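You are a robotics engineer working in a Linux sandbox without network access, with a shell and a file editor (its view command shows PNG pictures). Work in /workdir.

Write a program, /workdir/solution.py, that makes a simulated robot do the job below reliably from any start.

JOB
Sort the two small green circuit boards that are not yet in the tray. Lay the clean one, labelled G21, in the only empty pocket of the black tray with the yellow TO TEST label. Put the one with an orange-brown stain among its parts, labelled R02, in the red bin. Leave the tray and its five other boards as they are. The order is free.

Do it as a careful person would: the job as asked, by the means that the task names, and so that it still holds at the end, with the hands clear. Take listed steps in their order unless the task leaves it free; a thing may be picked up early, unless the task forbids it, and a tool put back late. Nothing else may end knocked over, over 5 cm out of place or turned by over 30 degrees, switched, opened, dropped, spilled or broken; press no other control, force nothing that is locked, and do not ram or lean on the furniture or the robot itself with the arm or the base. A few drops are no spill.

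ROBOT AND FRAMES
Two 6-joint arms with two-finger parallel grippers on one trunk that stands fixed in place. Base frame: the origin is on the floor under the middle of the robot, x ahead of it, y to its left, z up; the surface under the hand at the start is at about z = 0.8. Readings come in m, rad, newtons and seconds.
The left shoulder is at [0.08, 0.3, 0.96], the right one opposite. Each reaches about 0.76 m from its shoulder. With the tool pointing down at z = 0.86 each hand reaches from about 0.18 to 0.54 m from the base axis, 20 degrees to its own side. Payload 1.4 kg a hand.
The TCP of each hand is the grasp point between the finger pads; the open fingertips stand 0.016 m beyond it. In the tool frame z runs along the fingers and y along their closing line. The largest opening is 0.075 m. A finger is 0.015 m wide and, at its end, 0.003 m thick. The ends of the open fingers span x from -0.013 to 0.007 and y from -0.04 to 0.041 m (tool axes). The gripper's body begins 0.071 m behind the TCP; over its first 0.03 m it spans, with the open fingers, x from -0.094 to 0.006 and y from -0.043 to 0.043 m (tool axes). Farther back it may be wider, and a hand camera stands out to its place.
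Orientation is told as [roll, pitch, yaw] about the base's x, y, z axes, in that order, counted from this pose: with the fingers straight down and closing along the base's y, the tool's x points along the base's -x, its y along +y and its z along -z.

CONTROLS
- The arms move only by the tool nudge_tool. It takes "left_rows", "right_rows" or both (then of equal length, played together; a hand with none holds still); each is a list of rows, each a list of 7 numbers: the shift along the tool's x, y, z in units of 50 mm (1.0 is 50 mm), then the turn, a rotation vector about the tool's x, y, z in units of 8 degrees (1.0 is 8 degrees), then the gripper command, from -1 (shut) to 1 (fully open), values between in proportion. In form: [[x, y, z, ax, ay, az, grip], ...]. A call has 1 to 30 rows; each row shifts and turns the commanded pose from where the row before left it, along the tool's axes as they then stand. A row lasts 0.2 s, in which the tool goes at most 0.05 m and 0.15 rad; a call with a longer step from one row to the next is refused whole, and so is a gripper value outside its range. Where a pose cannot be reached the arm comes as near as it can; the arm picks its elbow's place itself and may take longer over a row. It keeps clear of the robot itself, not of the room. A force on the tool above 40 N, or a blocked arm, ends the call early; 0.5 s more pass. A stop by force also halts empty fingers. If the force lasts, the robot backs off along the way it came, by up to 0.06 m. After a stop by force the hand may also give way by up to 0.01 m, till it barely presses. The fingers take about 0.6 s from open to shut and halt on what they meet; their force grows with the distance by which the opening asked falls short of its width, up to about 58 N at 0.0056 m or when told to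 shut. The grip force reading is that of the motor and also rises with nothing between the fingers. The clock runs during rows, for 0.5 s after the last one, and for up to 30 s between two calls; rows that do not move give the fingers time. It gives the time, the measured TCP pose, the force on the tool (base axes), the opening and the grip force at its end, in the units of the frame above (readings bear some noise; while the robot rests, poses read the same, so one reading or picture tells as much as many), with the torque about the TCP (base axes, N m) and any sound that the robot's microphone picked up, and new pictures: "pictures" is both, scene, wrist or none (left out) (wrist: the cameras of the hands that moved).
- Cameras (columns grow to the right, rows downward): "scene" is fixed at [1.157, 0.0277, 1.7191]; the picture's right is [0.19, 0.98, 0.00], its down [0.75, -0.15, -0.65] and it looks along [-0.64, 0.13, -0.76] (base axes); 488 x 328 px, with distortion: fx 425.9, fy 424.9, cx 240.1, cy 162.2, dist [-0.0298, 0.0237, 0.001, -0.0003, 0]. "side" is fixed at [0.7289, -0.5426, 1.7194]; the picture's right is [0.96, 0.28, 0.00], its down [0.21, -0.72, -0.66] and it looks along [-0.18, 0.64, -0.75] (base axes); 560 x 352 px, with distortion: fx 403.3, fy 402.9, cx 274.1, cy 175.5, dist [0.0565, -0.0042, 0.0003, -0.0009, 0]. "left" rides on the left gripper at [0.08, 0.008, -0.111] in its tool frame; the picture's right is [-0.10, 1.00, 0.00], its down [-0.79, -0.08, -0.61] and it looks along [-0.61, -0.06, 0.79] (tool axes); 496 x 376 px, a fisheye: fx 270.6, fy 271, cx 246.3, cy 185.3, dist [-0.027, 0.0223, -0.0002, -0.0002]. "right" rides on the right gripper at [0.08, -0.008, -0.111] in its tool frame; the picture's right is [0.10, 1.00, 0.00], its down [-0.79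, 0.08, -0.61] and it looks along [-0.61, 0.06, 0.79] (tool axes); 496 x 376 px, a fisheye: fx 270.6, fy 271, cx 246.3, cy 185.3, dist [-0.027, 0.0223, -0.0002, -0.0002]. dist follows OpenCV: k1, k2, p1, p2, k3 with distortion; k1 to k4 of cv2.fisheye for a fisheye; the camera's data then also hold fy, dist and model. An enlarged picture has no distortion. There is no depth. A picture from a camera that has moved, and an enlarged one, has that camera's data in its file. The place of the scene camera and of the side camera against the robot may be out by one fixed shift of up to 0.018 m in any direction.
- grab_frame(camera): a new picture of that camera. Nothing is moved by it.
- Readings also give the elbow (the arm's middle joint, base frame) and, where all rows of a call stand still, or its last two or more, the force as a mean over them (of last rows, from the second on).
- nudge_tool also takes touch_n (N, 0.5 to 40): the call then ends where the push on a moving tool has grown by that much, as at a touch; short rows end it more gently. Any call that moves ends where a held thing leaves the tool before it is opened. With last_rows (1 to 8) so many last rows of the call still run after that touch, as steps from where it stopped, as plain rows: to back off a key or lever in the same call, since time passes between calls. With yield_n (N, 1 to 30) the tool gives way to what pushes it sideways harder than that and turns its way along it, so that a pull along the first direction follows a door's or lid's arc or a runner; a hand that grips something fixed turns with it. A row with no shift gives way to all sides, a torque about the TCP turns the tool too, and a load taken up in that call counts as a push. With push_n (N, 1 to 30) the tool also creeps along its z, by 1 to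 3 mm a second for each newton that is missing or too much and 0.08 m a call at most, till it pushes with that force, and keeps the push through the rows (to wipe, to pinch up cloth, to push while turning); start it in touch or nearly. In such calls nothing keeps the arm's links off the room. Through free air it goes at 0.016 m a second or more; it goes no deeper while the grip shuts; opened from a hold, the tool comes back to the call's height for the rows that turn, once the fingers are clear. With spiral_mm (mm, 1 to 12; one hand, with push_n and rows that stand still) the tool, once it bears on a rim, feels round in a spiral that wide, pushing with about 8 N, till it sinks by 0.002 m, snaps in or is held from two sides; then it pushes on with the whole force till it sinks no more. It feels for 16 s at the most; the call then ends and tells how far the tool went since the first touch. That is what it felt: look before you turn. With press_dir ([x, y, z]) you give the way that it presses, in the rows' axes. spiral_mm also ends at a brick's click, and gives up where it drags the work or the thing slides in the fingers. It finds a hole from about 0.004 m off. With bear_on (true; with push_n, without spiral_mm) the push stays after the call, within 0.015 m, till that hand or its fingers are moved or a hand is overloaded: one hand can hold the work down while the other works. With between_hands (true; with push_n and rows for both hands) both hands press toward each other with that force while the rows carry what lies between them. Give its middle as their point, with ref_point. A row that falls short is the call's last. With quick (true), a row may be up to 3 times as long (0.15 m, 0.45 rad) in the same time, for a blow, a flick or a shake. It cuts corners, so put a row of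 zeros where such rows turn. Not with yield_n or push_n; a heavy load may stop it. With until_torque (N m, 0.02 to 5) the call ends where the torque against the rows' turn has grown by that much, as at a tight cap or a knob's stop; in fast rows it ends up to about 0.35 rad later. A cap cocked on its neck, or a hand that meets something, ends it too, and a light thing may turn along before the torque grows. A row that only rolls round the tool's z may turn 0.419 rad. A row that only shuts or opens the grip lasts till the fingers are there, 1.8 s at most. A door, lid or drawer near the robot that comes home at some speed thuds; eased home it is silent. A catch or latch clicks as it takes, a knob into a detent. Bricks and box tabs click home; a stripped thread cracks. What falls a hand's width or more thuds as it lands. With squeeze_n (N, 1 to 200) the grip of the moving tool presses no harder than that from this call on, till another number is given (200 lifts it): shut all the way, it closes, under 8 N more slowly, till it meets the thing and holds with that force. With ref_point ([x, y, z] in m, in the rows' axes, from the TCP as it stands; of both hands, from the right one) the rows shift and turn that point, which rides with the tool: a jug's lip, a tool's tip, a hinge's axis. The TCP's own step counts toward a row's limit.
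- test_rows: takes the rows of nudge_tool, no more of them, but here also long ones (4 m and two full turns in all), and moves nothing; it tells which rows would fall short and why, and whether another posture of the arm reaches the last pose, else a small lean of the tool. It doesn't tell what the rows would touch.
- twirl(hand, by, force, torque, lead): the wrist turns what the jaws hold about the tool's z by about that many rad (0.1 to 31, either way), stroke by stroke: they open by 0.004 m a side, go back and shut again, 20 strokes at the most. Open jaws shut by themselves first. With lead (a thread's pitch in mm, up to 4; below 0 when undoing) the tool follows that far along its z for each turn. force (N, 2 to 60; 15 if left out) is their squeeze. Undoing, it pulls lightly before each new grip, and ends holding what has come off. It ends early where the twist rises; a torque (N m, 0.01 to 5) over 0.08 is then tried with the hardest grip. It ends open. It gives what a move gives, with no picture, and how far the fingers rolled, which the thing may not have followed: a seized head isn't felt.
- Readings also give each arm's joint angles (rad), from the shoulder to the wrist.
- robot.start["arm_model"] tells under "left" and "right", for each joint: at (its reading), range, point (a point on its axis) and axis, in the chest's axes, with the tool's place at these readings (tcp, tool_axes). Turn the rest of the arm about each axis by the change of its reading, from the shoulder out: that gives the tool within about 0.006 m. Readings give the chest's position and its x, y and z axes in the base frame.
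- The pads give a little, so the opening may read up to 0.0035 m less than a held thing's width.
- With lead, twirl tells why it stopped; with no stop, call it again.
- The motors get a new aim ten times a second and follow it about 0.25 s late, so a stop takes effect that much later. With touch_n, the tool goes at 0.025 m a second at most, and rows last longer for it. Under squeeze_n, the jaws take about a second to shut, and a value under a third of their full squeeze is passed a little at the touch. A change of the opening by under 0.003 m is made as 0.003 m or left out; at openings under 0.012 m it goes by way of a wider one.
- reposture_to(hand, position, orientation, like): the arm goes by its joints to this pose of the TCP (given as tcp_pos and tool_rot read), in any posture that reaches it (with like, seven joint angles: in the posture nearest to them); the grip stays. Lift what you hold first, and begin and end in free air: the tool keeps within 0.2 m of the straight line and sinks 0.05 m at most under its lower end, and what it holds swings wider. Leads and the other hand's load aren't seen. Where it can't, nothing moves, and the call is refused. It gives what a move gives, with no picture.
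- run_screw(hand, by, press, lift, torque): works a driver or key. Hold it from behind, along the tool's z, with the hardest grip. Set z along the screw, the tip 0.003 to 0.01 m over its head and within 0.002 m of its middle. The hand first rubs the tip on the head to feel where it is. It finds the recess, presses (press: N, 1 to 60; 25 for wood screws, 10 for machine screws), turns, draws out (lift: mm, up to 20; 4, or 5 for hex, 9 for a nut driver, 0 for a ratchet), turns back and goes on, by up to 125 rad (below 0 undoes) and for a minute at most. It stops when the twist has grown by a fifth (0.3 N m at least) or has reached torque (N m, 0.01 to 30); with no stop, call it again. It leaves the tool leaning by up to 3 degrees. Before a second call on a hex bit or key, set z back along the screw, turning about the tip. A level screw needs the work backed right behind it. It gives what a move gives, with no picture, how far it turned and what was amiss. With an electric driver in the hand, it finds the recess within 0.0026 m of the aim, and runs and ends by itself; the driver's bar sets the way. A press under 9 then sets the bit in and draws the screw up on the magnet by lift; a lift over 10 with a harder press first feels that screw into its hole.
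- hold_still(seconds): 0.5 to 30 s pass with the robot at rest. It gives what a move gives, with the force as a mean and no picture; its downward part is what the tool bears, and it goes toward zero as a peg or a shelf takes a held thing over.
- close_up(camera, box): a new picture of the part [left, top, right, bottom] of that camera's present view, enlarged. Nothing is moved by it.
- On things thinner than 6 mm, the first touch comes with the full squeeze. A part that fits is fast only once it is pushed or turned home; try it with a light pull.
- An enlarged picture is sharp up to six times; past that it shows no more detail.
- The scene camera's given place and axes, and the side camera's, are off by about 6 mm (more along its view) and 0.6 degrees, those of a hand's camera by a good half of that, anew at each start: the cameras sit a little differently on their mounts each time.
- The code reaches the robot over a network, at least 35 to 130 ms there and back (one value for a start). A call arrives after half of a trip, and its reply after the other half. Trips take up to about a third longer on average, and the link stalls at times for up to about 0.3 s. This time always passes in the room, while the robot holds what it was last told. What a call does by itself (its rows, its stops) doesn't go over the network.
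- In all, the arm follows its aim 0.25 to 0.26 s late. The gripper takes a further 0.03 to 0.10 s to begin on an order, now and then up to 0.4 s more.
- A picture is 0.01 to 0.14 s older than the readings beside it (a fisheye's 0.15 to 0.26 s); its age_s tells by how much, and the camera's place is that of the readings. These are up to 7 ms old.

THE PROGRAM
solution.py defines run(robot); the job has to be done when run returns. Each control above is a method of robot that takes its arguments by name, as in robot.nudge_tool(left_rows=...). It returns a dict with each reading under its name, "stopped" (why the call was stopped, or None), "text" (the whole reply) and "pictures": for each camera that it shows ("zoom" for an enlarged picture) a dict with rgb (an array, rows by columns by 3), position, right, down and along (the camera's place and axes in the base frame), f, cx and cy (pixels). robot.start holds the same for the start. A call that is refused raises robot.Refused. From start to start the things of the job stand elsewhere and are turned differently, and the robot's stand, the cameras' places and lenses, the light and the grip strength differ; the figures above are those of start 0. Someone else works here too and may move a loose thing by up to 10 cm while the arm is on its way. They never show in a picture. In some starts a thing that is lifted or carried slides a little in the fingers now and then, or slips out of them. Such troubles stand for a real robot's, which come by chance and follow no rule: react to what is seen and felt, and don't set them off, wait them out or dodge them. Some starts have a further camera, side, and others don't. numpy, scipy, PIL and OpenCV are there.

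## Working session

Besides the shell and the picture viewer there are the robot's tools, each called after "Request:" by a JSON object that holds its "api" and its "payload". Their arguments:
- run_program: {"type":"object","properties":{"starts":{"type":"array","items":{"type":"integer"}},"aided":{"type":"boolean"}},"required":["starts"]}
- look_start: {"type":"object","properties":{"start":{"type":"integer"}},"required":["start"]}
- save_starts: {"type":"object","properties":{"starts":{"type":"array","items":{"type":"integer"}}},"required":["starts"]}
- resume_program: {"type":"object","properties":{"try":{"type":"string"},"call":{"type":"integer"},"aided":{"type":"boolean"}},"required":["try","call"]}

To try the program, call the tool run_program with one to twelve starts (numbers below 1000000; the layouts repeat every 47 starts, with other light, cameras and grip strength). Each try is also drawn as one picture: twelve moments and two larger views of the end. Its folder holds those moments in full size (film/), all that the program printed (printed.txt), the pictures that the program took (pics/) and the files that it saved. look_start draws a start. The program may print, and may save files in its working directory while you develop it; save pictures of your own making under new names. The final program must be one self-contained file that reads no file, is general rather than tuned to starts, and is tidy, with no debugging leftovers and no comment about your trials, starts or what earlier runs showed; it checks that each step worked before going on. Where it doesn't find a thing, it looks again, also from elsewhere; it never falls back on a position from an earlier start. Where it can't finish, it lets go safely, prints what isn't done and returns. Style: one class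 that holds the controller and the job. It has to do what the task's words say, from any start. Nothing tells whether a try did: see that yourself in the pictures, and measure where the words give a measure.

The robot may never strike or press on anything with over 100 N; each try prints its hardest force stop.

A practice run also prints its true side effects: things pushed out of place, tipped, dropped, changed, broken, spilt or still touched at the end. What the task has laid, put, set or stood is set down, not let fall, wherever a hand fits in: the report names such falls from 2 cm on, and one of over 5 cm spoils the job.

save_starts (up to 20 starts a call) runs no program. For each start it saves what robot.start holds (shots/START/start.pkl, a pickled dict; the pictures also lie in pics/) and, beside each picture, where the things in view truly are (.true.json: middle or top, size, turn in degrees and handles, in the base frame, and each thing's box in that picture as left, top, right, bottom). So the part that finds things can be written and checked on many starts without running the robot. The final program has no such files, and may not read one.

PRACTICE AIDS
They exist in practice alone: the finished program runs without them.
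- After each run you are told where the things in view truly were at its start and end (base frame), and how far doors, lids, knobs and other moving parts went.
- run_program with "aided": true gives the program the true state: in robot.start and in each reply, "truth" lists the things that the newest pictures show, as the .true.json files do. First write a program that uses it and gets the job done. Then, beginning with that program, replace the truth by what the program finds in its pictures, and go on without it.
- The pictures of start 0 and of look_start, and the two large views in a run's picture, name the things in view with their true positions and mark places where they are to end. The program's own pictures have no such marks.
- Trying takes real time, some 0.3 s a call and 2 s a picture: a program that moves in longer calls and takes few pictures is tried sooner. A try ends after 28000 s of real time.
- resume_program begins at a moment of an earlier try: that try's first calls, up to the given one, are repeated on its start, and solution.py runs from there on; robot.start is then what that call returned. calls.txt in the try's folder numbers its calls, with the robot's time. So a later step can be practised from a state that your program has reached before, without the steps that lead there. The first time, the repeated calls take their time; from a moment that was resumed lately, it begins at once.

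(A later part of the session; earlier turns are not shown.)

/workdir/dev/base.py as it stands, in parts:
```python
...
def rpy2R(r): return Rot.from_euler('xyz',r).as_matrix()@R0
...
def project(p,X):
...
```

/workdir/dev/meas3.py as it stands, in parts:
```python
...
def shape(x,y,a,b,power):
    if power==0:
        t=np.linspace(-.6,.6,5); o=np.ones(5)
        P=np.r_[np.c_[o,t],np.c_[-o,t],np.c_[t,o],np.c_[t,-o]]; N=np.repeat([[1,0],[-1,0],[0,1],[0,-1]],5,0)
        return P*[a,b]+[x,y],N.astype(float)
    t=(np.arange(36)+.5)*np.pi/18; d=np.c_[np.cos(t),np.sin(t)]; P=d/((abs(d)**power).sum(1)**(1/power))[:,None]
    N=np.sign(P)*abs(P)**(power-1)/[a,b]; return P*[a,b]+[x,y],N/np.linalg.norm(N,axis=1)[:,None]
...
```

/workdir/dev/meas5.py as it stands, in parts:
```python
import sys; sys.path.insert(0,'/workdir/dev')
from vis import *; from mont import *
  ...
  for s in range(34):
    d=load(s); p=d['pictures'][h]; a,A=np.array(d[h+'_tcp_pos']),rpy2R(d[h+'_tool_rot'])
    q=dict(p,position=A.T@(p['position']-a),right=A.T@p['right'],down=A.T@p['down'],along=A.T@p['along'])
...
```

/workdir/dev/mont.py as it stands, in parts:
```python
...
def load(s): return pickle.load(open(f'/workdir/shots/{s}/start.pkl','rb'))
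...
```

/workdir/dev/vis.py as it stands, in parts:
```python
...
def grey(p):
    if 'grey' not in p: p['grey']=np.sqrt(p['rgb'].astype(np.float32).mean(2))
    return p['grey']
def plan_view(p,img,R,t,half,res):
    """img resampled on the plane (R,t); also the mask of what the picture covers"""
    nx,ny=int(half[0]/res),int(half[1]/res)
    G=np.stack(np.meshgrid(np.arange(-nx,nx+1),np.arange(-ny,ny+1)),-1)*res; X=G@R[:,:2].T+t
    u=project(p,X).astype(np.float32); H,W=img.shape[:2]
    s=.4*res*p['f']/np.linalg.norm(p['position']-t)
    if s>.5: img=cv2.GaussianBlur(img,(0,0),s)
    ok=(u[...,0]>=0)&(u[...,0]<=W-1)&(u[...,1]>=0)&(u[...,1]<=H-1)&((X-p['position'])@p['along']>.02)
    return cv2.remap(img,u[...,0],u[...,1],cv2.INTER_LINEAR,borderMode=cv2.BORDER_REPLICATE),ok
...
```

View /workdir/view/z.png

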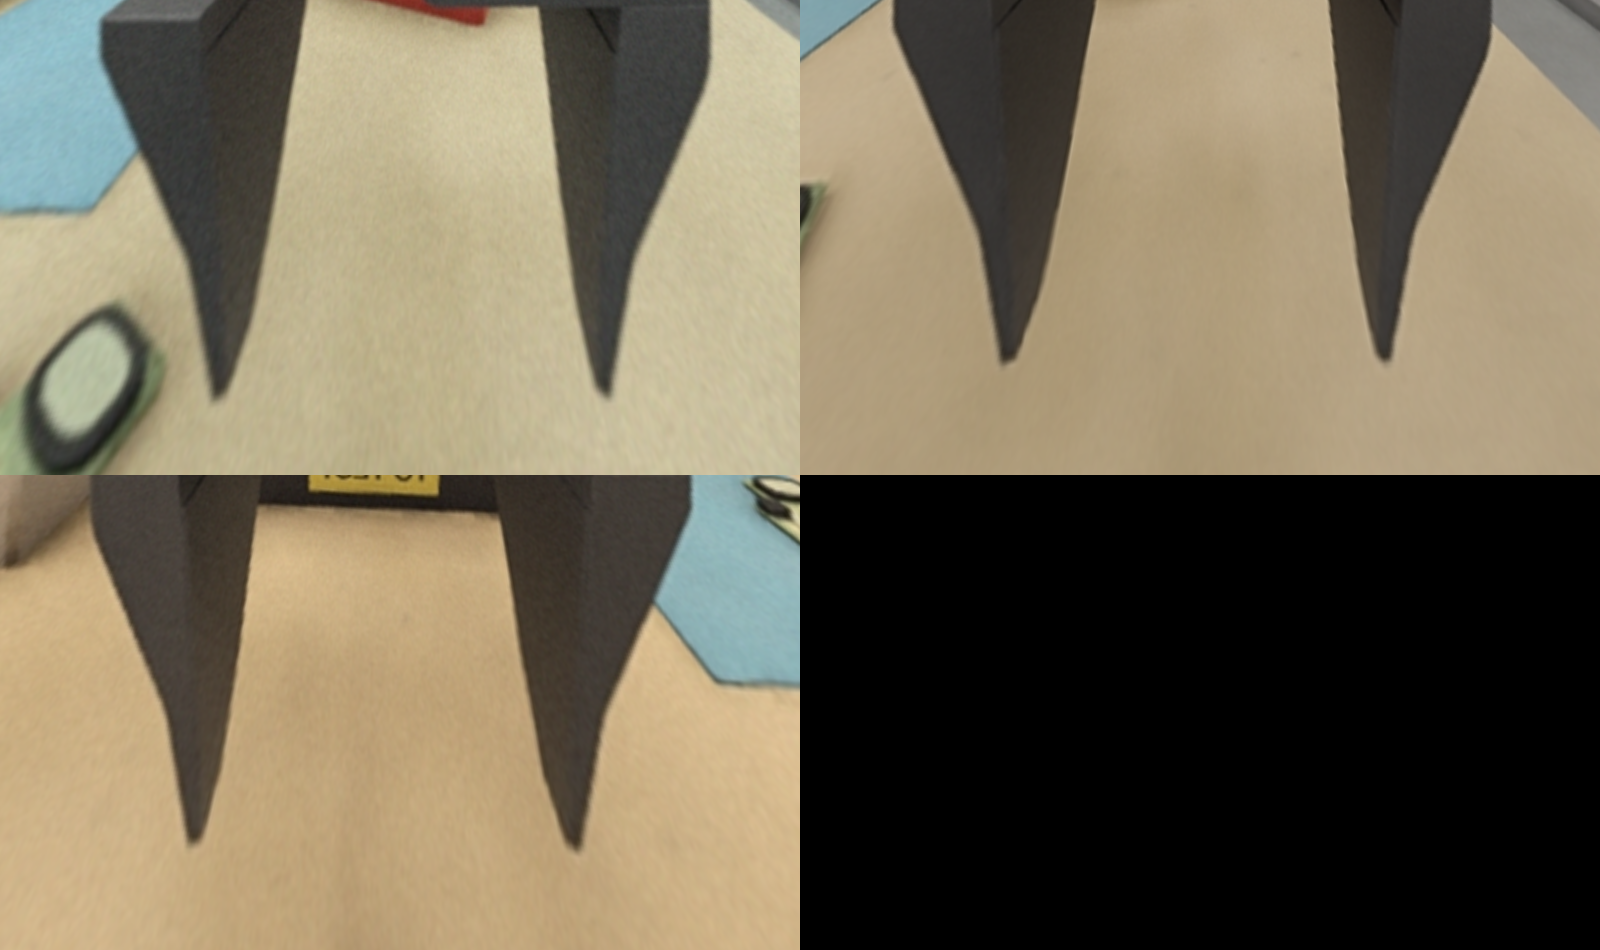

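```bash
cd /workdir
cat > dev/meas6.py <<'E'
import sys; sys.path.insert(0,'/workdir/dev')
from vis import *; from mont import *
from scipy.optimize import least_squares
KN=np.array([0,26,64.]); KF=np.array([0,25,50.])
def model(th):
    X=[];N=[];T=[]
    for s in (-1,1):
        for dz in np.r_[3:24:3,29:62:4]:
            sl=(np.interp(dz+.1,KN,th[:3])-np.interp(dz,KN,th[:3]))/.1
            X.append([6,s*(37.5+np.interp(dz,KN,th[:3])),16-dz]); N.append([0,s,sl]); T.append([0,s*sl,-1])
        for dz in np.r_[4:46:4]:
            X.append([np.interp(dz,KF,th[3:6]),s*37.5,16-dz]); N.append([0,-s,0]); T.append([-.93,0,-1])
        for k in range(3): X.append([6,s*(38.3+.3*k),th[6]]); N.append([0,0,1]); T.append([0,1,0])
    return np.array(X)/1e3,np.array(N,float),np.array(T,float)
def edges(p,X,N,T,reach):
    g=cv2.GaussianBlur(grey(p),(0,0),.7); u=project(p,X); tg=project(p,X+1e-4*T)-u; n=np.c_[tg[:,1],-tg[:,0]]/np.linalg.norm(tg,axis=1)[:,None]
    n*=np.sign(((project(p,X+1e-4*N)-u)*n).sum(1))[:,None]; o=np.arange(-reach,reach,.125); Q=(u[:,None]+o[:,None]*n[:,None]).astype(np.float32)
    v=cv2.remap(g,Q[...,0],Q[...,1],cv2.INTER_CUBIC); d=v[:,16:]-v[:,:-16]; j=d.argmax(1); return u+o[j+8][:,None]*n,n,(d.max(1)>1)&(j>0)&(j<d.shape[1]-1)
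P=[]
for h in ('left','right'):
  for s in range(34):
    d=load(s); p=d['pictures'][h]; a,A=np.array(d[h+'_tcp_pos']),rpy2R(d[h+'_tool_rot'])
    P.append(dict(p,position=A.T@(p['position']-a),right=A.T@p['right'],down=A.T@p['down'],along=A.T@p['along']))
th=np.array([2.5,7.5,23.5,-6,-29,-52,16.]); D=np.zeros((len(P),3))
for it,reach in enumerate((18,10,6,4,4,4,4)):
    X,N,T=model(th); O=[]
    for i,p in enumerate(P):
        e,n,ok=edges(p,X+D[i]/1e3,N,T,reach); O.append((e,n,ok))
        D[i]=least_squares(lambda d:np.r_[((project(p,X+d/1e3)-e)*n).sum(1)[ok],d/100],D[i],loss='cauchy',f_scale=reach/8).x
    good=[i for i,p in enumerate(P) if (O[i][2]&(abs(((project(p,X+D[i]/1e3)-O[i][0])*O[i][1]).sum(1))<1.5)).mean()>.8]
    if it>1:
        def f(v):
            X=model(v[:7])[0]; DD=v[7:].reshape(-1,3)
            return np.concatenate([((project(P[i],X+d/1e3)-O[i][0])*O[i][1]).sum(1)[O[i][2]] for i,d in zip(good,DD)]+[[(v[6]-16)*.3]])
        v=least_squares(f,np.r_[th,D[good].ravel()],loss='soft_l1',f_scale=.3,max_nfev=6).x; th=v[:7]; D[good]=v[7:].reshape(-1,3); print(np.median(abs(f(v))))
    print(it,len(good),th.round(2),D[good].mean(0).round(2),D[good].std(0).round(2))
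E
timeout 550 python3 dev/meas6.py
```

```text
0 23 [  2.5   7.5  23.5  -6.  -29.  -52.   16. ] [ 1.18 -0.49 -4.43] [2.73 1.74 2.98]
1 19 [  2.5   7.5  23.5  -6.  -29.  -52.   16. ] [ 1.   -0.16 -2.65] [3.23 1.97 2.67]
0.21201697481746665
2 14 [  2.35   7.13  23.13  -7.01 -27.21 -50.78  17.16] [ 0.97 -0.2  -2.09] [2.48 1.97 2.98]
0.18988143397085955
3 39 [  1.67   6.3   22.13 -10.61 -28.39 -40.18  16.08] [ 1.99 -0.46 -3.53] [3.03 1.85 3.31]
0.17865891890208085
4 43 [  1.68   6.3   22.13 -10.79 -28.08 -44.16  16.11] [ 2.03 -0.52 -3.46] [3.02 1.81 3.33]
0.18321648746083657
5 43 [  1.62   6.23  22.08 -10.87 -28.21 -43.69  16.01] [ 2.07 -0.55 -3.46] [3.05 1.83 3.35]
0.1707414546299068
6 42 [  1.66   6.28  22.11 -10.8  -28.13 -43.75  16.06] [ 2.09 -0.51 -3.53] [3.05 1.83 3.35]
```

```bash
cd /workdir; cat > dev/meas6.py <<'E'
import sys; sys.path.insert(0,'/workdir/dev')
from vis import *; from mont import *
KN=np.array([0,26,60.]); KF=np.array([0,12,26,46.])
def model(th):
    X=[];N=[];T=[]
    for s in (-1,1):
        for dz in np.r_[3:24:3,29:60:4]:
            sl=(np.interp(dz+.1,KN,th[:3])-np.interp(dz,KN,th[:3]))/.1
            X.append([6,s*(37.5+np.interp(dz,KN,th[:3])),th[7]-dz]); N.append([0,s,sl]); T.append([0,s*sl,-1])
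        for dz in np.r_[3:46:3]:
            X.append([np.interp(dz,KF,th[3:7]),s*37.5,th[7]-dz]); N.append([0,-s,0]); T.append([-.93,0,-1])
        for k in range(3): X.append([6,s*(38.6+.3*k),th[8]]); N.append([0,0,1]); T.append([0,1,0])
    return np.array(X)/1e3,np.array(N,float),np.array(T,float)
def edges(p,X,N,T,reach):
    g=cv2.GaussianBlur(grey(p),(0,0),.8); u=project(p,X); tg=project(p,X+1e-4*T)-u; n=np.c_[tg[:,1],-tg[:,0]]/np.linalg.norm(tg,axis=1)[:,None]
    n*=np.sign(((project(p,X+1e-4*N)-u)*n).sum(1))[:,None]; o=np.arange(-reach,reach,.125); Q=(u[:,None]+o[:,None]*n[:,None]).astype(np.float32)
    v=cv2.remap(g,Q[...,0],Q[...,1],cv2.INTER_CUBIC); d=v[:,16:]-v[:,:-16]; j=d.argmax(1); return u+o[j+8][:,None]*n,n,(d.max(1)>1)&(j>0)&(j<d.shape[1]-1)
P=[]
for h in ('left','right'):
  for s in range(34):
    d=load(s); p=d['pictures'][h]; a,A=np.array(d[h+'_tcp_pos']),rpy2R(d[h+'_tool_rot'])
    P.append(dict(p,position=A.T@(p['position']-a),right=A.T@p['right'],down=A.T@p['down'],along=A.T@p['along']))
th=np.array([2.7,7.5,22,-8,-19,-31,-45,16.,16.]); D=np.zeros((len(P),3))
def res(i,X,d,O): return ((project(P[i],X+d/1e3)-O[0])*O[1]).sum(1)
for it,reach in enumerate((18,12,8,6,4,4,4,4,4,4)):
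    X,N,T=model(th); O=[edges(p,X+D[i]/1e3,N,T,reach) for i,p in enumerate(P)]; sc=max(reach/6,.4)
    for k in range(4):
        X=model(th)[0]; Xs=[model(th+e*.01)[0] for e in np.eye(9)]
        n=9+3*len(P); H=np.zeros((n,n)); b=np.zeros(n); q=[]; RR=[]
        for i in range(len(P)):
            r=res(i,X,D[i],O[i]); q.append((O[i][2]&(abs(r)<1)).mean()); RR.append(np.where(O[i][2],r,np.nan))
            J=np.stack([(res(i,x,D[i],O[i])-r)/.01*(it>2)*(q[-1]>.7) for x in Xs]+[(res(i,X,D[i]+e*.01,O[i])-r)/.01 for e in np.eye(3)],1)
            w=O[i][2]/(1+(r/sc)**2)**2; ix=np.r_[:9,9+3*i:12+3*i]; H[np.ix_(ix,ix)]+=J.T@(w[:,None]*J); b[ix]-=J.T@(w*r)
        good=np.array(q)>.8; pr=np.r_[np.zeros(9),np.ones(3*len(P))*.01]; H+=np.diag(pr+np.r_[np.ones(9)*.01,np.zeros(3*len(P))]); b-=pr*np.r_[np.zeros(9),D.ravel()]
        if it>2:
          for a in range(3):
            c=np.zeros(n); c[9+a::3]=good/good.sum(); H+=1e3*np.outer(c,c); b-=1e3*c*D[good,a].mean()
        v=np.linalg.solve(H,b); th=th+v[:9]; D+=v[9:].reshape(-1,3)
    print(it,good.sum(),th.round(2),D[good].mean(0).round(2),D[good].std(0).round(2))
print(np.nanmedian(np.array(RR)[good],0).round(1)); print(np.round(q,2))
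E
timeout 550 python3 dev/meas6.py
```

```text
0 22 [  2.7   7.5  22.   -8.  -19.  -31.  -45.   16.   16. ] [ 1.38 -0.79 -5.09] [2.98 2.03 3.22]
1 12 [  2.7   7.5  22.   -8.  -19.  -31.  -45.   16.   16. ] [ 1.   -0.32 -5.38] [3.22 2.1  3.63]
2 10 [  2.7   7.5  22.   -8.  -19.  -31.  -45.   16.   16. ] [ 1.36 -0.25 -5.14] [3.52 2.31 3.77]
3 38 [  2.77   7.38  21.6   -5.07 -15.01 -23.15 -36.42  15.14  15.39] [ 0.03 -0.45 -0.  ] [3.06 1.89 3.44]
4 40 [  2.93   7.54  21.75  -4.1  -15.16 -24.73 -37.    15.43  16.17] [ 0.02 -0.38 -0.  ] [3.09 1.87 3.41]
5 38 [  2.97   7.6   21.8   -4.19 -15.26 -24.65 -37.29  15.24  16.08] [ 0.02 -0.35 -0.  ] [3.13 1.9  3.47]
6 40 [  2.87   7.47  21.67  -4.49 -15.53 -24.9  -37.57  15.19  15.91] [ 0.02 -0.39 -0.  ] [3.12 1.86 3.46]
7 40 [  2.85   7.46  21.65  -4.72 -15.77 -25.05 -37.73  14.96  15.75] [ 0.02 -0.32 -0.  ] [3.12 1.82 3.35]
8 39 [  2.94   7.54  21.77  -4.46 -15.5  -24.73 -37.41  15.3   16.15] [ 0.02 -0.34 -0.  ] [3.12 1.87 3.58]
9 39 [  2.98   7.6   21.83  -4.24 -15.27 -24.56 -37.19  15.35  16.22] [ 0.02 -0.27 -0.  ] [2.99 1.78 3.5 ]
[-0.3 -0.3 -0.3 -0.4 -0.3 -0.4 -0.3 -0.3 -0.3 -0.4 -0.3 -0.3 -0.3 -0.3 -0.2  0.1  0.2  0.2  0.3  0.1  0.1  0.1  0.2  0.2  0.1  0.  -0.  -0.1 -0.1 -0.2  0.1
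 -0.1 -0.1  0.3  0.3  0.2  0.3  0.3  0.3  0.3  0.2  0.2  0.2  0.2  0.2  0.1  0.2  0.1 -0.3 -0.3 -0.2 -0.2 -0.4 -0.2 -0.2 -0.2 -0.1 -0.1  0.   0.   0.2  0.3
  0.3  0.1 -0.  -0. ]
[1.   0.98 1.   0.91 0.88 1.   0.8  0.89 0.77 1.   1.   0.95 1.   0.97 0.74 0.95 0.92 0.94 0.89 1.   0.98 1.   0.83 0.73 0.92 0.95 1.   0.97 0.85 0.89 0.92
 0.89 1.   0.98 0.88 0.68 0.62 0.21 0.45 0.83 0.65 0.55 0.64 0.97 0.27 0.77 0.74 0.89 0.14 0.97 0.77 0.7  0.92 0.71 0.71 0.3  0.11 0.79 0.36 0.62 0.89 0.68
 0.45 0.74 0.15 0.2  0.91 0.61]
```

```bash
cd /workdir; ls -la . dev runs; wc -l dev/*.py
```

```text
.:
total 40
drwxr-xr-x  8 agent agent 4096 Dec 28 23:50 .
drwxr-xr-x 22 root  root  4096 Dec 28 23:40 ..
drwxr-xr-x  3 agent agent 4096 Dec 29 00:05 dev
drwxr-xr-x  2 agent agent 4096 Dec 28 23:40 pics
drwxr-xr-x  7 agent agent 4096 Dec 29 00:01 runs
drwxr-xr-x 36 agent agent 4096 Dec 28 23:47 shots
-rw-r--r--  1 agent agent  702 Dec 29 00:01 solution.py
drwxr-xr-x  3 agent agent 4096 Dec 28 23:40 start0
drwxr-xr-x  2 agent agent 4096 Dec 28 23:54 view

dev:
total 11812
drwxr-xr-x 3 agent agent    4096 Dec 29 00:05 .
drwxr-xr-x 8 agent agent    4096 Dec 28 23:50 ..
-rw-r--r-- 1 agent agent 9192493 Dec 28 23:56 V.pkl
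drwxr-xr-x 2 agent agent    4096 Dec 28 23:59 __pycache__
-rw-r--r-- 1 agent agent    5295 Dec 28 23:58 base.py
-rw-r--r-- 1 agent agent 2820224 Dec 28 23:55 boardtex.npy
-rw-r--r-- 1 agent agent     763 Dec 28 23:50 kin.py
-rw-r--r-- 1 agent agent    2037 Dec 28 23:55 meas1.py
-rw-r--r-- 1 agent agent    2965 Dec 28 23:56 meas2.py
-rw-r--r-- 1 agent agent    2706 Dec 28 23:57 meas3.py
-rw-r--r-- 1 agent agent    1013 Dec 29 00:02 meas4.py
-rw-r--r-- 1 agent agent    2086 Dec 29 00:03 meas5.py
-rw-r--r-- 1 agent agent    2838 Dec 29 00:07 meas6.py
-rw-r--r-- 1 agent agent     621 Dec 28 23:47 mont.py
-rw-r--r-- 1 agent agent     232 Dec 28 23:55 p37.pkl
-rw-r--r-- 1 agent agent    1151 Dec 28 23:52 t1.py
-rw-r--r-- 1 agent agent     866 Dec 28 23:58 t2.py
-rw-r--r-- 1 agent agent    1027 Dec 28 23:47 tab.py
-rw-r--r-- 1 agent agent    5210 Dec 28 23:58 vis.py

runs:
total 28
drwxr-xr-x 7 agent agent 4096 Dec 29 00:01 .
drwxr-xr-x 8 agent agent 4096 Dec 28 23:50 ..
drwxr-xr-x 4 agent agent 4096 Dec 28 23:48 003_start0
drwxr-xr-x 4 agent agent 4096 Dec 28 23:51 004_start0
drwxr-xr-x 4 agent agent 4096 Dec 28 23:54 005_start3
drwxr-xr-x 4 agent agent 4096 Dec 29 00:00 006_start3
drwxr-xr-x 4 agent agent 4096 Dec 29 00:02 007_start2
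   84 dev/base.py
   15 dev/kin.py
   28 dev/meas1.py
   38 dev/meas2.py
   41 dev/meas3.py
   13 dev/meas4.py
   28 dev/meas5.py
   40 dev/meas6.py
   12 dev/mont.py
   24 dev/t1.py
   12 dev/t2.py
   21 dev/tab.py
   74 dev/vis.py
  430 total
```

```bash
cd /workdir; cat dev/base.py; cat dev/vis.py; cat dev/mont.py
```

```text
import numpy as np, pickle, cv2
from scipy.spatial.transform import Rotation as Rot
np.set_printoptions(precision=4,suppress=True,linewidth=160)
R0=np.diag([-1.,1,-1])
def rv(v): return Rot.from_rotvec(v).as_matrix()
def logr(R): return Rot.from_matrix(R).as_rotvec()
def rpy2R(r): return Rot.from_euler('xyz',r).as_matrix()@R0
def R2rpy(R): return Rot.from_matrix(R@R0).as_euler('xyz')
def unit(v): v=np.asarray(v,float); return v/np.linalg.norm(v)
def Rz(a): return rv([0,0,a])
def Ry(a): return rv([0,a,0])
def Rx(a): return rv([a,0,0])
LO=np.array([-2.583,-1.536,.035,-1.536,.035,-2.059]); HI=np.array([3.019,2.059,3.054,1.536,3.107,2.059])
def ik(hand,p,R):
    """vectorised; returns q (...,6), stretch slack (m), joint slack (rad)"""
    s=-1 if hand=='left' else 1
    W=p-R@np.array([.044,0,.1663])-np.array([.06,-s*.3,.96])
    psi=np.arctan2(W[...,1],W[...,0]); c,n=np.cos(psi),np.sin(psi)
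    A0=c[...,None]*R[...,0,:]+n[...,None]*R[...,1,:]; A1=-n[...,None]*R[...,0,:]+c[...,None]*R[...,1,:]; A2=R[...,2,:]
    al=-np.arcsin(np.clip(A1[...,2],-1,1)); th=np.arctan2(A0[...,2],A2[...,2])%(2*np.pi); be=np.arctan2(A1[...,0],A1[...,1])
    r=np.hypot(W[...,0],W[...,1])-.02-.074*np.sin(th); z=W[...,2]-.074*np.cos(th)
    L1,L2,off=.264,np.hypot(.06,.245),np.arctan2(.06,.245)
    d=np.hypot(r,z); e=np.arccos(np.clip((d*d-L1*L1-L2*L2)/(2*L1*L2),-1,1))
    q2=np.arctan2(r,z)-np.arctan2(L2*np.sin(e),L1+L2*np.cos(e)); q4=e+off
    q=np.stack([s*psi,q2,q4,th-q2-q4,np.pi/2+s*al,s*be],-1)
    return q,L1+L2-d,np.minimum(q-LO,HI-q).min(-1)
def fk(hand,q):
    s=-1 if hand=='left' else 1
    A=Rz(s*q[0]); P=np.array([.06,-s*.3,.96])+A@[.02,0,0]
    P=P+A@Ry(q[1])@[0,0,.264]+A@Ry(q[1]+q[2])@[-.06,0,.245]; B=A@Ry(q[1]+q[2]+q[3]); P=P+B@[0,0,.074]
    R=B@Rx(s*(q[4]-np.pi/2))@Rz(s*q[5]); return P+R@[.044,0,.1663],R
def camR(p): 
    M=np.array([p['right'],p['down'],p['along']],float); u,_,vt=np.linalg.svd(M); return u@vt
def project(p,X):
    d=(np.asarray(X,float)-p['position'])@camR(p).T
    x,y,z=d[...,0],d[...,1],d[...,2]; m=p.get('model'); k=p.get('dist')
    if m=='fisheye':
        r=np.hypot(x,y)+1e-12; t=np.arctan2(r,z); t2=t*t; g=t*(1+t2*(k[0]+t2*(k[1]+t2*(k[2]+t2*k[3]))))/r; a,b=x*g,y*g
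    else:
        a,b=x/z,y/z
        if m=='radial':
            r2=a*a+b*b; g=1+r2*(k[0]+r2*(k[1]+r2*k[4])); a,b=a*g+2*k[2]*a*b+k[3]*(r2+2*a*a),b*g+k[2]*(r2+2*b*b)+2*k[3]*a*b
    return np.stack([p['cx']+p['f']*a,p['cy']+p.get('fy',p['f'])*b],-1)
class Dev:
    def __init__(s,robot):
        s.robot=robot; s.now=robot.start; s.log=[('start',{},robot.start)]; s.pics=dict(robot.start['pictures'])
        s.cmd={h:s.pose(h) for h in ('left','right')}; s.grip={'left':1,'right':1}; s.truth=robot.start.get('truth')
    def call(s,name,tag='',**k):
        o=getattr(s.robot,name)(**k); s.log.append((name+':'+tag,k,o))
        if 'left_tcp_pos' in o: s.now=o
        if o.get('truth'): s.truth=o['truth']
        for c,p in o.get('pictures',{}).items(): s.pics[c]=p
        return o
    def dump(s): pickle.dump(s.log,open('log.pkl','wb'))
    def pose(s,h): return np.array(s.now[h+'_tcp_pos']),rpy2R(s.now[h+'_tool_rot'])
    def show(s,h,t=''):
        p,R=s.pose(h); cp,cR=s.cmd[h]; o=s.now
        print(t,o['clock'],p,'rot',np.degrees(R2rpy(R)).round(1),'cmd-p',((cp-p)*1e3).round(1),np.degrees(logr(cR@R.T)).round(1),'F',o[h+'_contact_force'],'gap',o[h+'_finger_gap'],o[h+'_grasp_force'],o['stopped'])
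    def move(s,h,p,R=None,step=.035,turn=.12,grip=None,rest=0,**k):
        p0,Ra=s.cmd[h]; p=np.asarray(p,float); R=Ra if R is None else R
        if grip is not None: s.grip[h]=grip
        w=logr(Ra.T@R); n=int(max(1,np.ceil(np.linalg.norm(p-p0)/step),np.ceil(np.linalg.norm(w)/turn)))
        rows=[]; Rc=Ra
        for i in range(n):
            rows.append([float(v) for v in (*(Rc.T@(p-p0)/n/.05),*(w/n/np.radians(8)),s.grip[h])]); Rc=Rc@rv(w/n)
        rows+=[[0]*6+[s.grip[h]]]*rest
        for i in range(0,len(rows),30):
            o=s.call('nudge_tool',**{h+'_rows':rows[i:i+30]},pictures='none',**k)
            if o['stopped'] or 'out of reach' in o['text']: s.cmd[h]=s.pose(h); print('STOP',o['stopped'],[l for l in o['text'].split('\n') if not l.startswith(('left_','right_','chest','clock'))]); return o
        s.cmd[h]=(p,R); return o
    def settle(s,h,p,R,tol=.0015,n=5,gain=.8):
        for i in range(n):
            a,A=s.pose(h); e=p-a; w=logr(R@A.T)
            if np.linalg.norm(e)<tol and np.linalg.norm(w)<.015: break
            s.move(h,s.cmd[h][0]+gain*e,rv(gain*w)@s.cmd[h][1])
    def zoom(s,cam,c,r,tag=''):
        p=s.pics[cam]
        if cam in ('left','right'):
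            q=s.robot.start['pictures'][cam]; a0=np.array(s.robot.start[cam+'_tcp_pos']); A0=rpy2R(s.robot.start[cam+'_tool_rot']); a,A=s.pose(cam); D=A@A0.T
            p=dict(q,position=a+D@(q['position']-a0),right=D@q['right'],down=D@q['down'],along=D@q['along'])
        u=project(p,c); h=r*p['f']/np.linalg.norm(np.asarray(c)-p['position']); H,W=p['rgb'].shape[:2]
        b=[int(np.clip(u[0]-h,0,W-20)),int(np.clip(u[1]-h,0,H-20)),int(np.clip(u[0]+h,20,W)),int(np.clip(u[1]+h,20,H))]
        return s.call('close_up',tag or cam,camera=cam,box=b)['pictures']['zoom']
    def frame(s,cam,tag=''): return s.call('grab_frame',tag or cam,camera=cam)['pictures'][cam]
from base import *
PCB=.0045
OUTLINE=np.array([[-28,-42],[28,-42],[28,10],[11,10],[11,42],[-28,42]])/1e3
def rect_edge(x,y,a,b):
    t=np.linspace(-.6,.6,5); o=np.ones(5)
    return np.r_[np.c_[o,t],np.c_[-o,t],np.c_[t,o],np.c_[t,-o]]*[a,b]+[x,y],np.repeat([[1.,0],[-1,0],[0,1],[0,-1]],5,0)
def oval_edge(x,y,a,b):
    t=(np.arange(36)+.5)*np.pi/18; d=np.c_[np.cos(t),np.sin(t)]; P=d/((abs(d)**2.9).sum(1)**(1/2.9))[:,None]
    N=np.sign(P)*abs(P)**1.9/[a,b]; return P*[a,b]+[x,y],N/np.linalg.norm(N,axis=1)[:,None]
CHIPS=[(-12,-16,4,4,.85),(8,-27,3,2.23,.8),(-19,2,2.5,1.95,.85),(20.4,3.8,7.2,5.7,5.1)]
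RING=(-8.42,27.03,17.38,12.4); INNER=(-8.43,27.04,13.28,8.29)
def board_edges():
    E=[(*rect_edge(*c[:4]),0,c[4]) for c in CHIPS]+[(*oval_edge(*RING),0,4.82)]; P,N=oval_edge(*INNER); E.append((P,-N,4.5,4.87))
    return (np.concatenate([e[0] for e in E])/1e3,np.concatenate([e[1] for e in E]),np.concatenate([[e[2:]]*len(e[0]) for e in E])/1e3)
EDGES=board_edges()
def grey(p):
    if 'grey' not in p: p['grey']=np.sqrt(p['rgb'].astype(np.float32).mean(2))
    return p['grey']
def plan_view(p,img,R,t,half,res):
    """img resampled on the plane (R,t); also the mask of what the picture covers"""
    nx,ny=int(half[0]/res),int(half[1]/res)
    G=np.stack(np.meshgrid(np.arange(-nx,nx+1),np.arange(-ny,ny+1)),-1)*res; X=G@R[:,:2].T+t
    u=project(p,X).astype(np.float32); H,W=img.shape[:2]
    s=.4*res*p['f']/np.linalg.norm(p['position']-t)
    if s>.5: img=cv2.GaussianBlur(img,(0,0),s)
    ok=(u[...,0]>=0)&(u[...,0]<=W-1)&(u[...,1]>=0)&(u[...,1]<=H-1)&((X-p['position'])@p['along']>.02)
    return cv2.remap(img,u[...,0],u[...,1],cv2.INTER_LINEAR,borderMode=cv2.BORDER_REPLICATE),ok
def template(yaw,lean,res):
    n=int(.054/res); k=4; Q=Rz(yaw)[:2,:2]; size=(2*n+1)*k
    def px(P,z=0): return np.round(((P@Q.T+lean*z)/res+n+.5)*k*16-8).astype(np.int32)
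    im=np.ones((size,size),np.float32); m=np.zeros((size,size),np.float32); cv2.fillPoly(m,[px(OUTLINE*.96)],1,shift=4)
    sq=np.array([[1,1],[1,-1],[-1,-1],[-1,1]])
    for P,z in [(sq*c[2:4]+c[:2],c[4]) for c in CHIPS]+[(oval_edge(*RING)[0],4.8)]:
        h=cv2.convexHull(np.r_[px(P/1e3),px(P/1e3,z/1e3)]); cv2.fillPoly(im,[h],0,shift=4); cv2.fillPoly(m,[h],1,shift=4)
    cv2.fillPoly(im,[px(oval_edge(*INNER)[0]/1e3,.0046)],1,shift=4)
    sm=lambda a:cv2.resize(a,(2*n+1,)*2,interpolation=cv2.INTER_AREA)
    return cv2.GaussianBlur(sm(im),(0,0),.8),(sm(m)>.6).astype(np.float32)
def search(p,centre,half,yaws,res=.0015,R=np.eye(3),count=1):
    """best places of the board pattern on the plane through centre"""
    centre=np.asarray(centre,float); n=int(.054/res)
    o,ok=plan_view(p,grey(p),R,centre,np.add(half,(n+.01)*res),res); o=cv2.GaussianBlur(o,(0,0),.7); o-=o.mean(); oo=o*o
    e=R.T@(centre-p['position']); lean=-e[:2]/e[2]; S=[]
    for y in yaws:
        T,m=template(y,lean,res); N=m.sum(); T=(T-(T*m).sum()/N)*m; T/=np.linalg.norm(T)
        c=lambda a,b:cv2.matchTemplate(a,b,cv2.TM_CCORR)
        S.append(c(o,T)/np.sqrt(np.maximum(c(oo,m)-c(o,m)**2/N,0)+N*.25))
    S=np.array(S); B=S.max(0)*ok[n:-n,n:-n]; out=[]
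    for _ in range(count):
        i,j=np.unravel_index(B.argmax(),B.shape)
        out.append((float(B[i,j]),R@Rz(yaws[S[:,i,j].argmax()]),centre+R[:,:2]@((np.array([j,i])-(np.array(B.shape[::-1])-1)/2)*res)))
        cv2.circle(B,(int(j),int(i)),int(.04/res),0,-1)
    return out
def fit(p,R,t,edges=EDGES,ranges=(.003,.002,.0012,.0008),tilt=.15,depth=.03):
    """pose that lays the model's dark-to-light edges on the picture's; returns R,t,share of edges matched"""
    P,N,Z=edges; g=cv2.GaussianBlur(grey(p),(0,0),.8); H,W=g.shape; Ra,ta=R,t; N3=np.c_[N,0*N[:,0]]
    for reach in ranges:
        eye=R.T@(p['position']-t); X=np.c_[P,np.where(((eye[:2]-P)*N).sum(1)>0,Z[:,0],Z[:,1])]; ppm=p['f']/np.linalg.norm(eye)
        u=project(p,X@R.T+t); tg=project(p,(X+1e-4*np.cross([0,0,1],N3))@R.T+t)-u; n=np.c_[tg[:,1],-tg[:,0]]/np.linalg.norm(tg,axis=1)[:,None]
        n*=np.sign(((project(p,(X+1e-4*N3)@R.T+t)-u)*n).sum(1))[:,None]
        o=np.arange(-reach*ppm-2,reach*ppm+2.01,.125); Q=(u[:,None]+o[:,None]*n[:,None]).astype(np.float32)
        v=cv2.remap(g,Q[...,0],Q[...,1],cv2.INTER_CUBIC,borderMode=cv2.BORDER_REPLICATE); d=v[:,16:]-v[:,:-16]; j=d.argmax(1); top=d.max(1)
        inside=(u>2).all(1)&(u[:,0]<W-3)&(u[:,1]<H-3); ok=inside&(top>max(.5,.3*np.percentile(top,80)))&(j>0)&(j<d.shape[1]-1)
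        if ok.sum()<15: return R,t,0.
        e=u+o[j+8][:,None]*n; scale=max(reach*ppm/5,.35)
        for _ in range(5):
            f=lambda v:((project(p,X@(rv(v[3:])@R).T+t+v[:3])-e)*n).sum(1)
            r=f(np.zeros(6)); J=np.stack([(f(1e-5*a)-r)/1e-5 for a in np.eye(6)],1); w=ok/(1+(r/scale)**2)**2/scale**2/4
            L=np.diag(1/np.array([.05,.05,depth,tilt,tilt,.3])**2)
            v=np.linalg.solve(J.T@(w[:,None]*J)+L,-J.T@(w*r)-L@np.r_[t-ta,logr(R@Ra.T)]); R,t=rv(v[3:])@R,t+v[:3]
    return R,t,float((ok&(abs(f(np.zeros(6)))<max(.7,.0003*ppm))).mean())
ALL=np.radians(np.arange(0,360,8))
def find(p,centre,half=.04,yaws=ALL,**k):
    sc,R,t=search(p,centre,(half,half),yaws)[0]; return (*fit(p,R,t,**k),sc)
def yaw_of(R): return np.arctan2(R[1,0]-R[0,1],R[0,0]+R[1,1])
import pickle,sys,cv2,numpy as np
def load(s): return pickle.load(open(f'/workdir/shots/{s}/start.pkl','rb'))
def montage(ims,cols,size=None):
    h=max(i.shape[0] for i in ims); w=max(i.shape[1] for i in ims)
    rows=(len(ims)+cols-1)//cols
    M=np.zeros((rows*h,cols*w,3),np.uint8)
    for k,i in enumerate(ims):
        M[(k//cols)*h:(k//cols)*h+i.shape[0],(k%cols)*w:(k%cols)*w+i.shape[1]]=i
    return M
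def lab(im,t):
    im=im.copy(); cv2.putText(im,str(t),(3,16),0,0.55,(0,0,0),3); cv2.putText(im,str(t),(3,16),0,0.55,(255,255,0),1); return im
def save(name,im): cv2.imwrite('/workdir/view/'+name,im[:,:,::-1])
```

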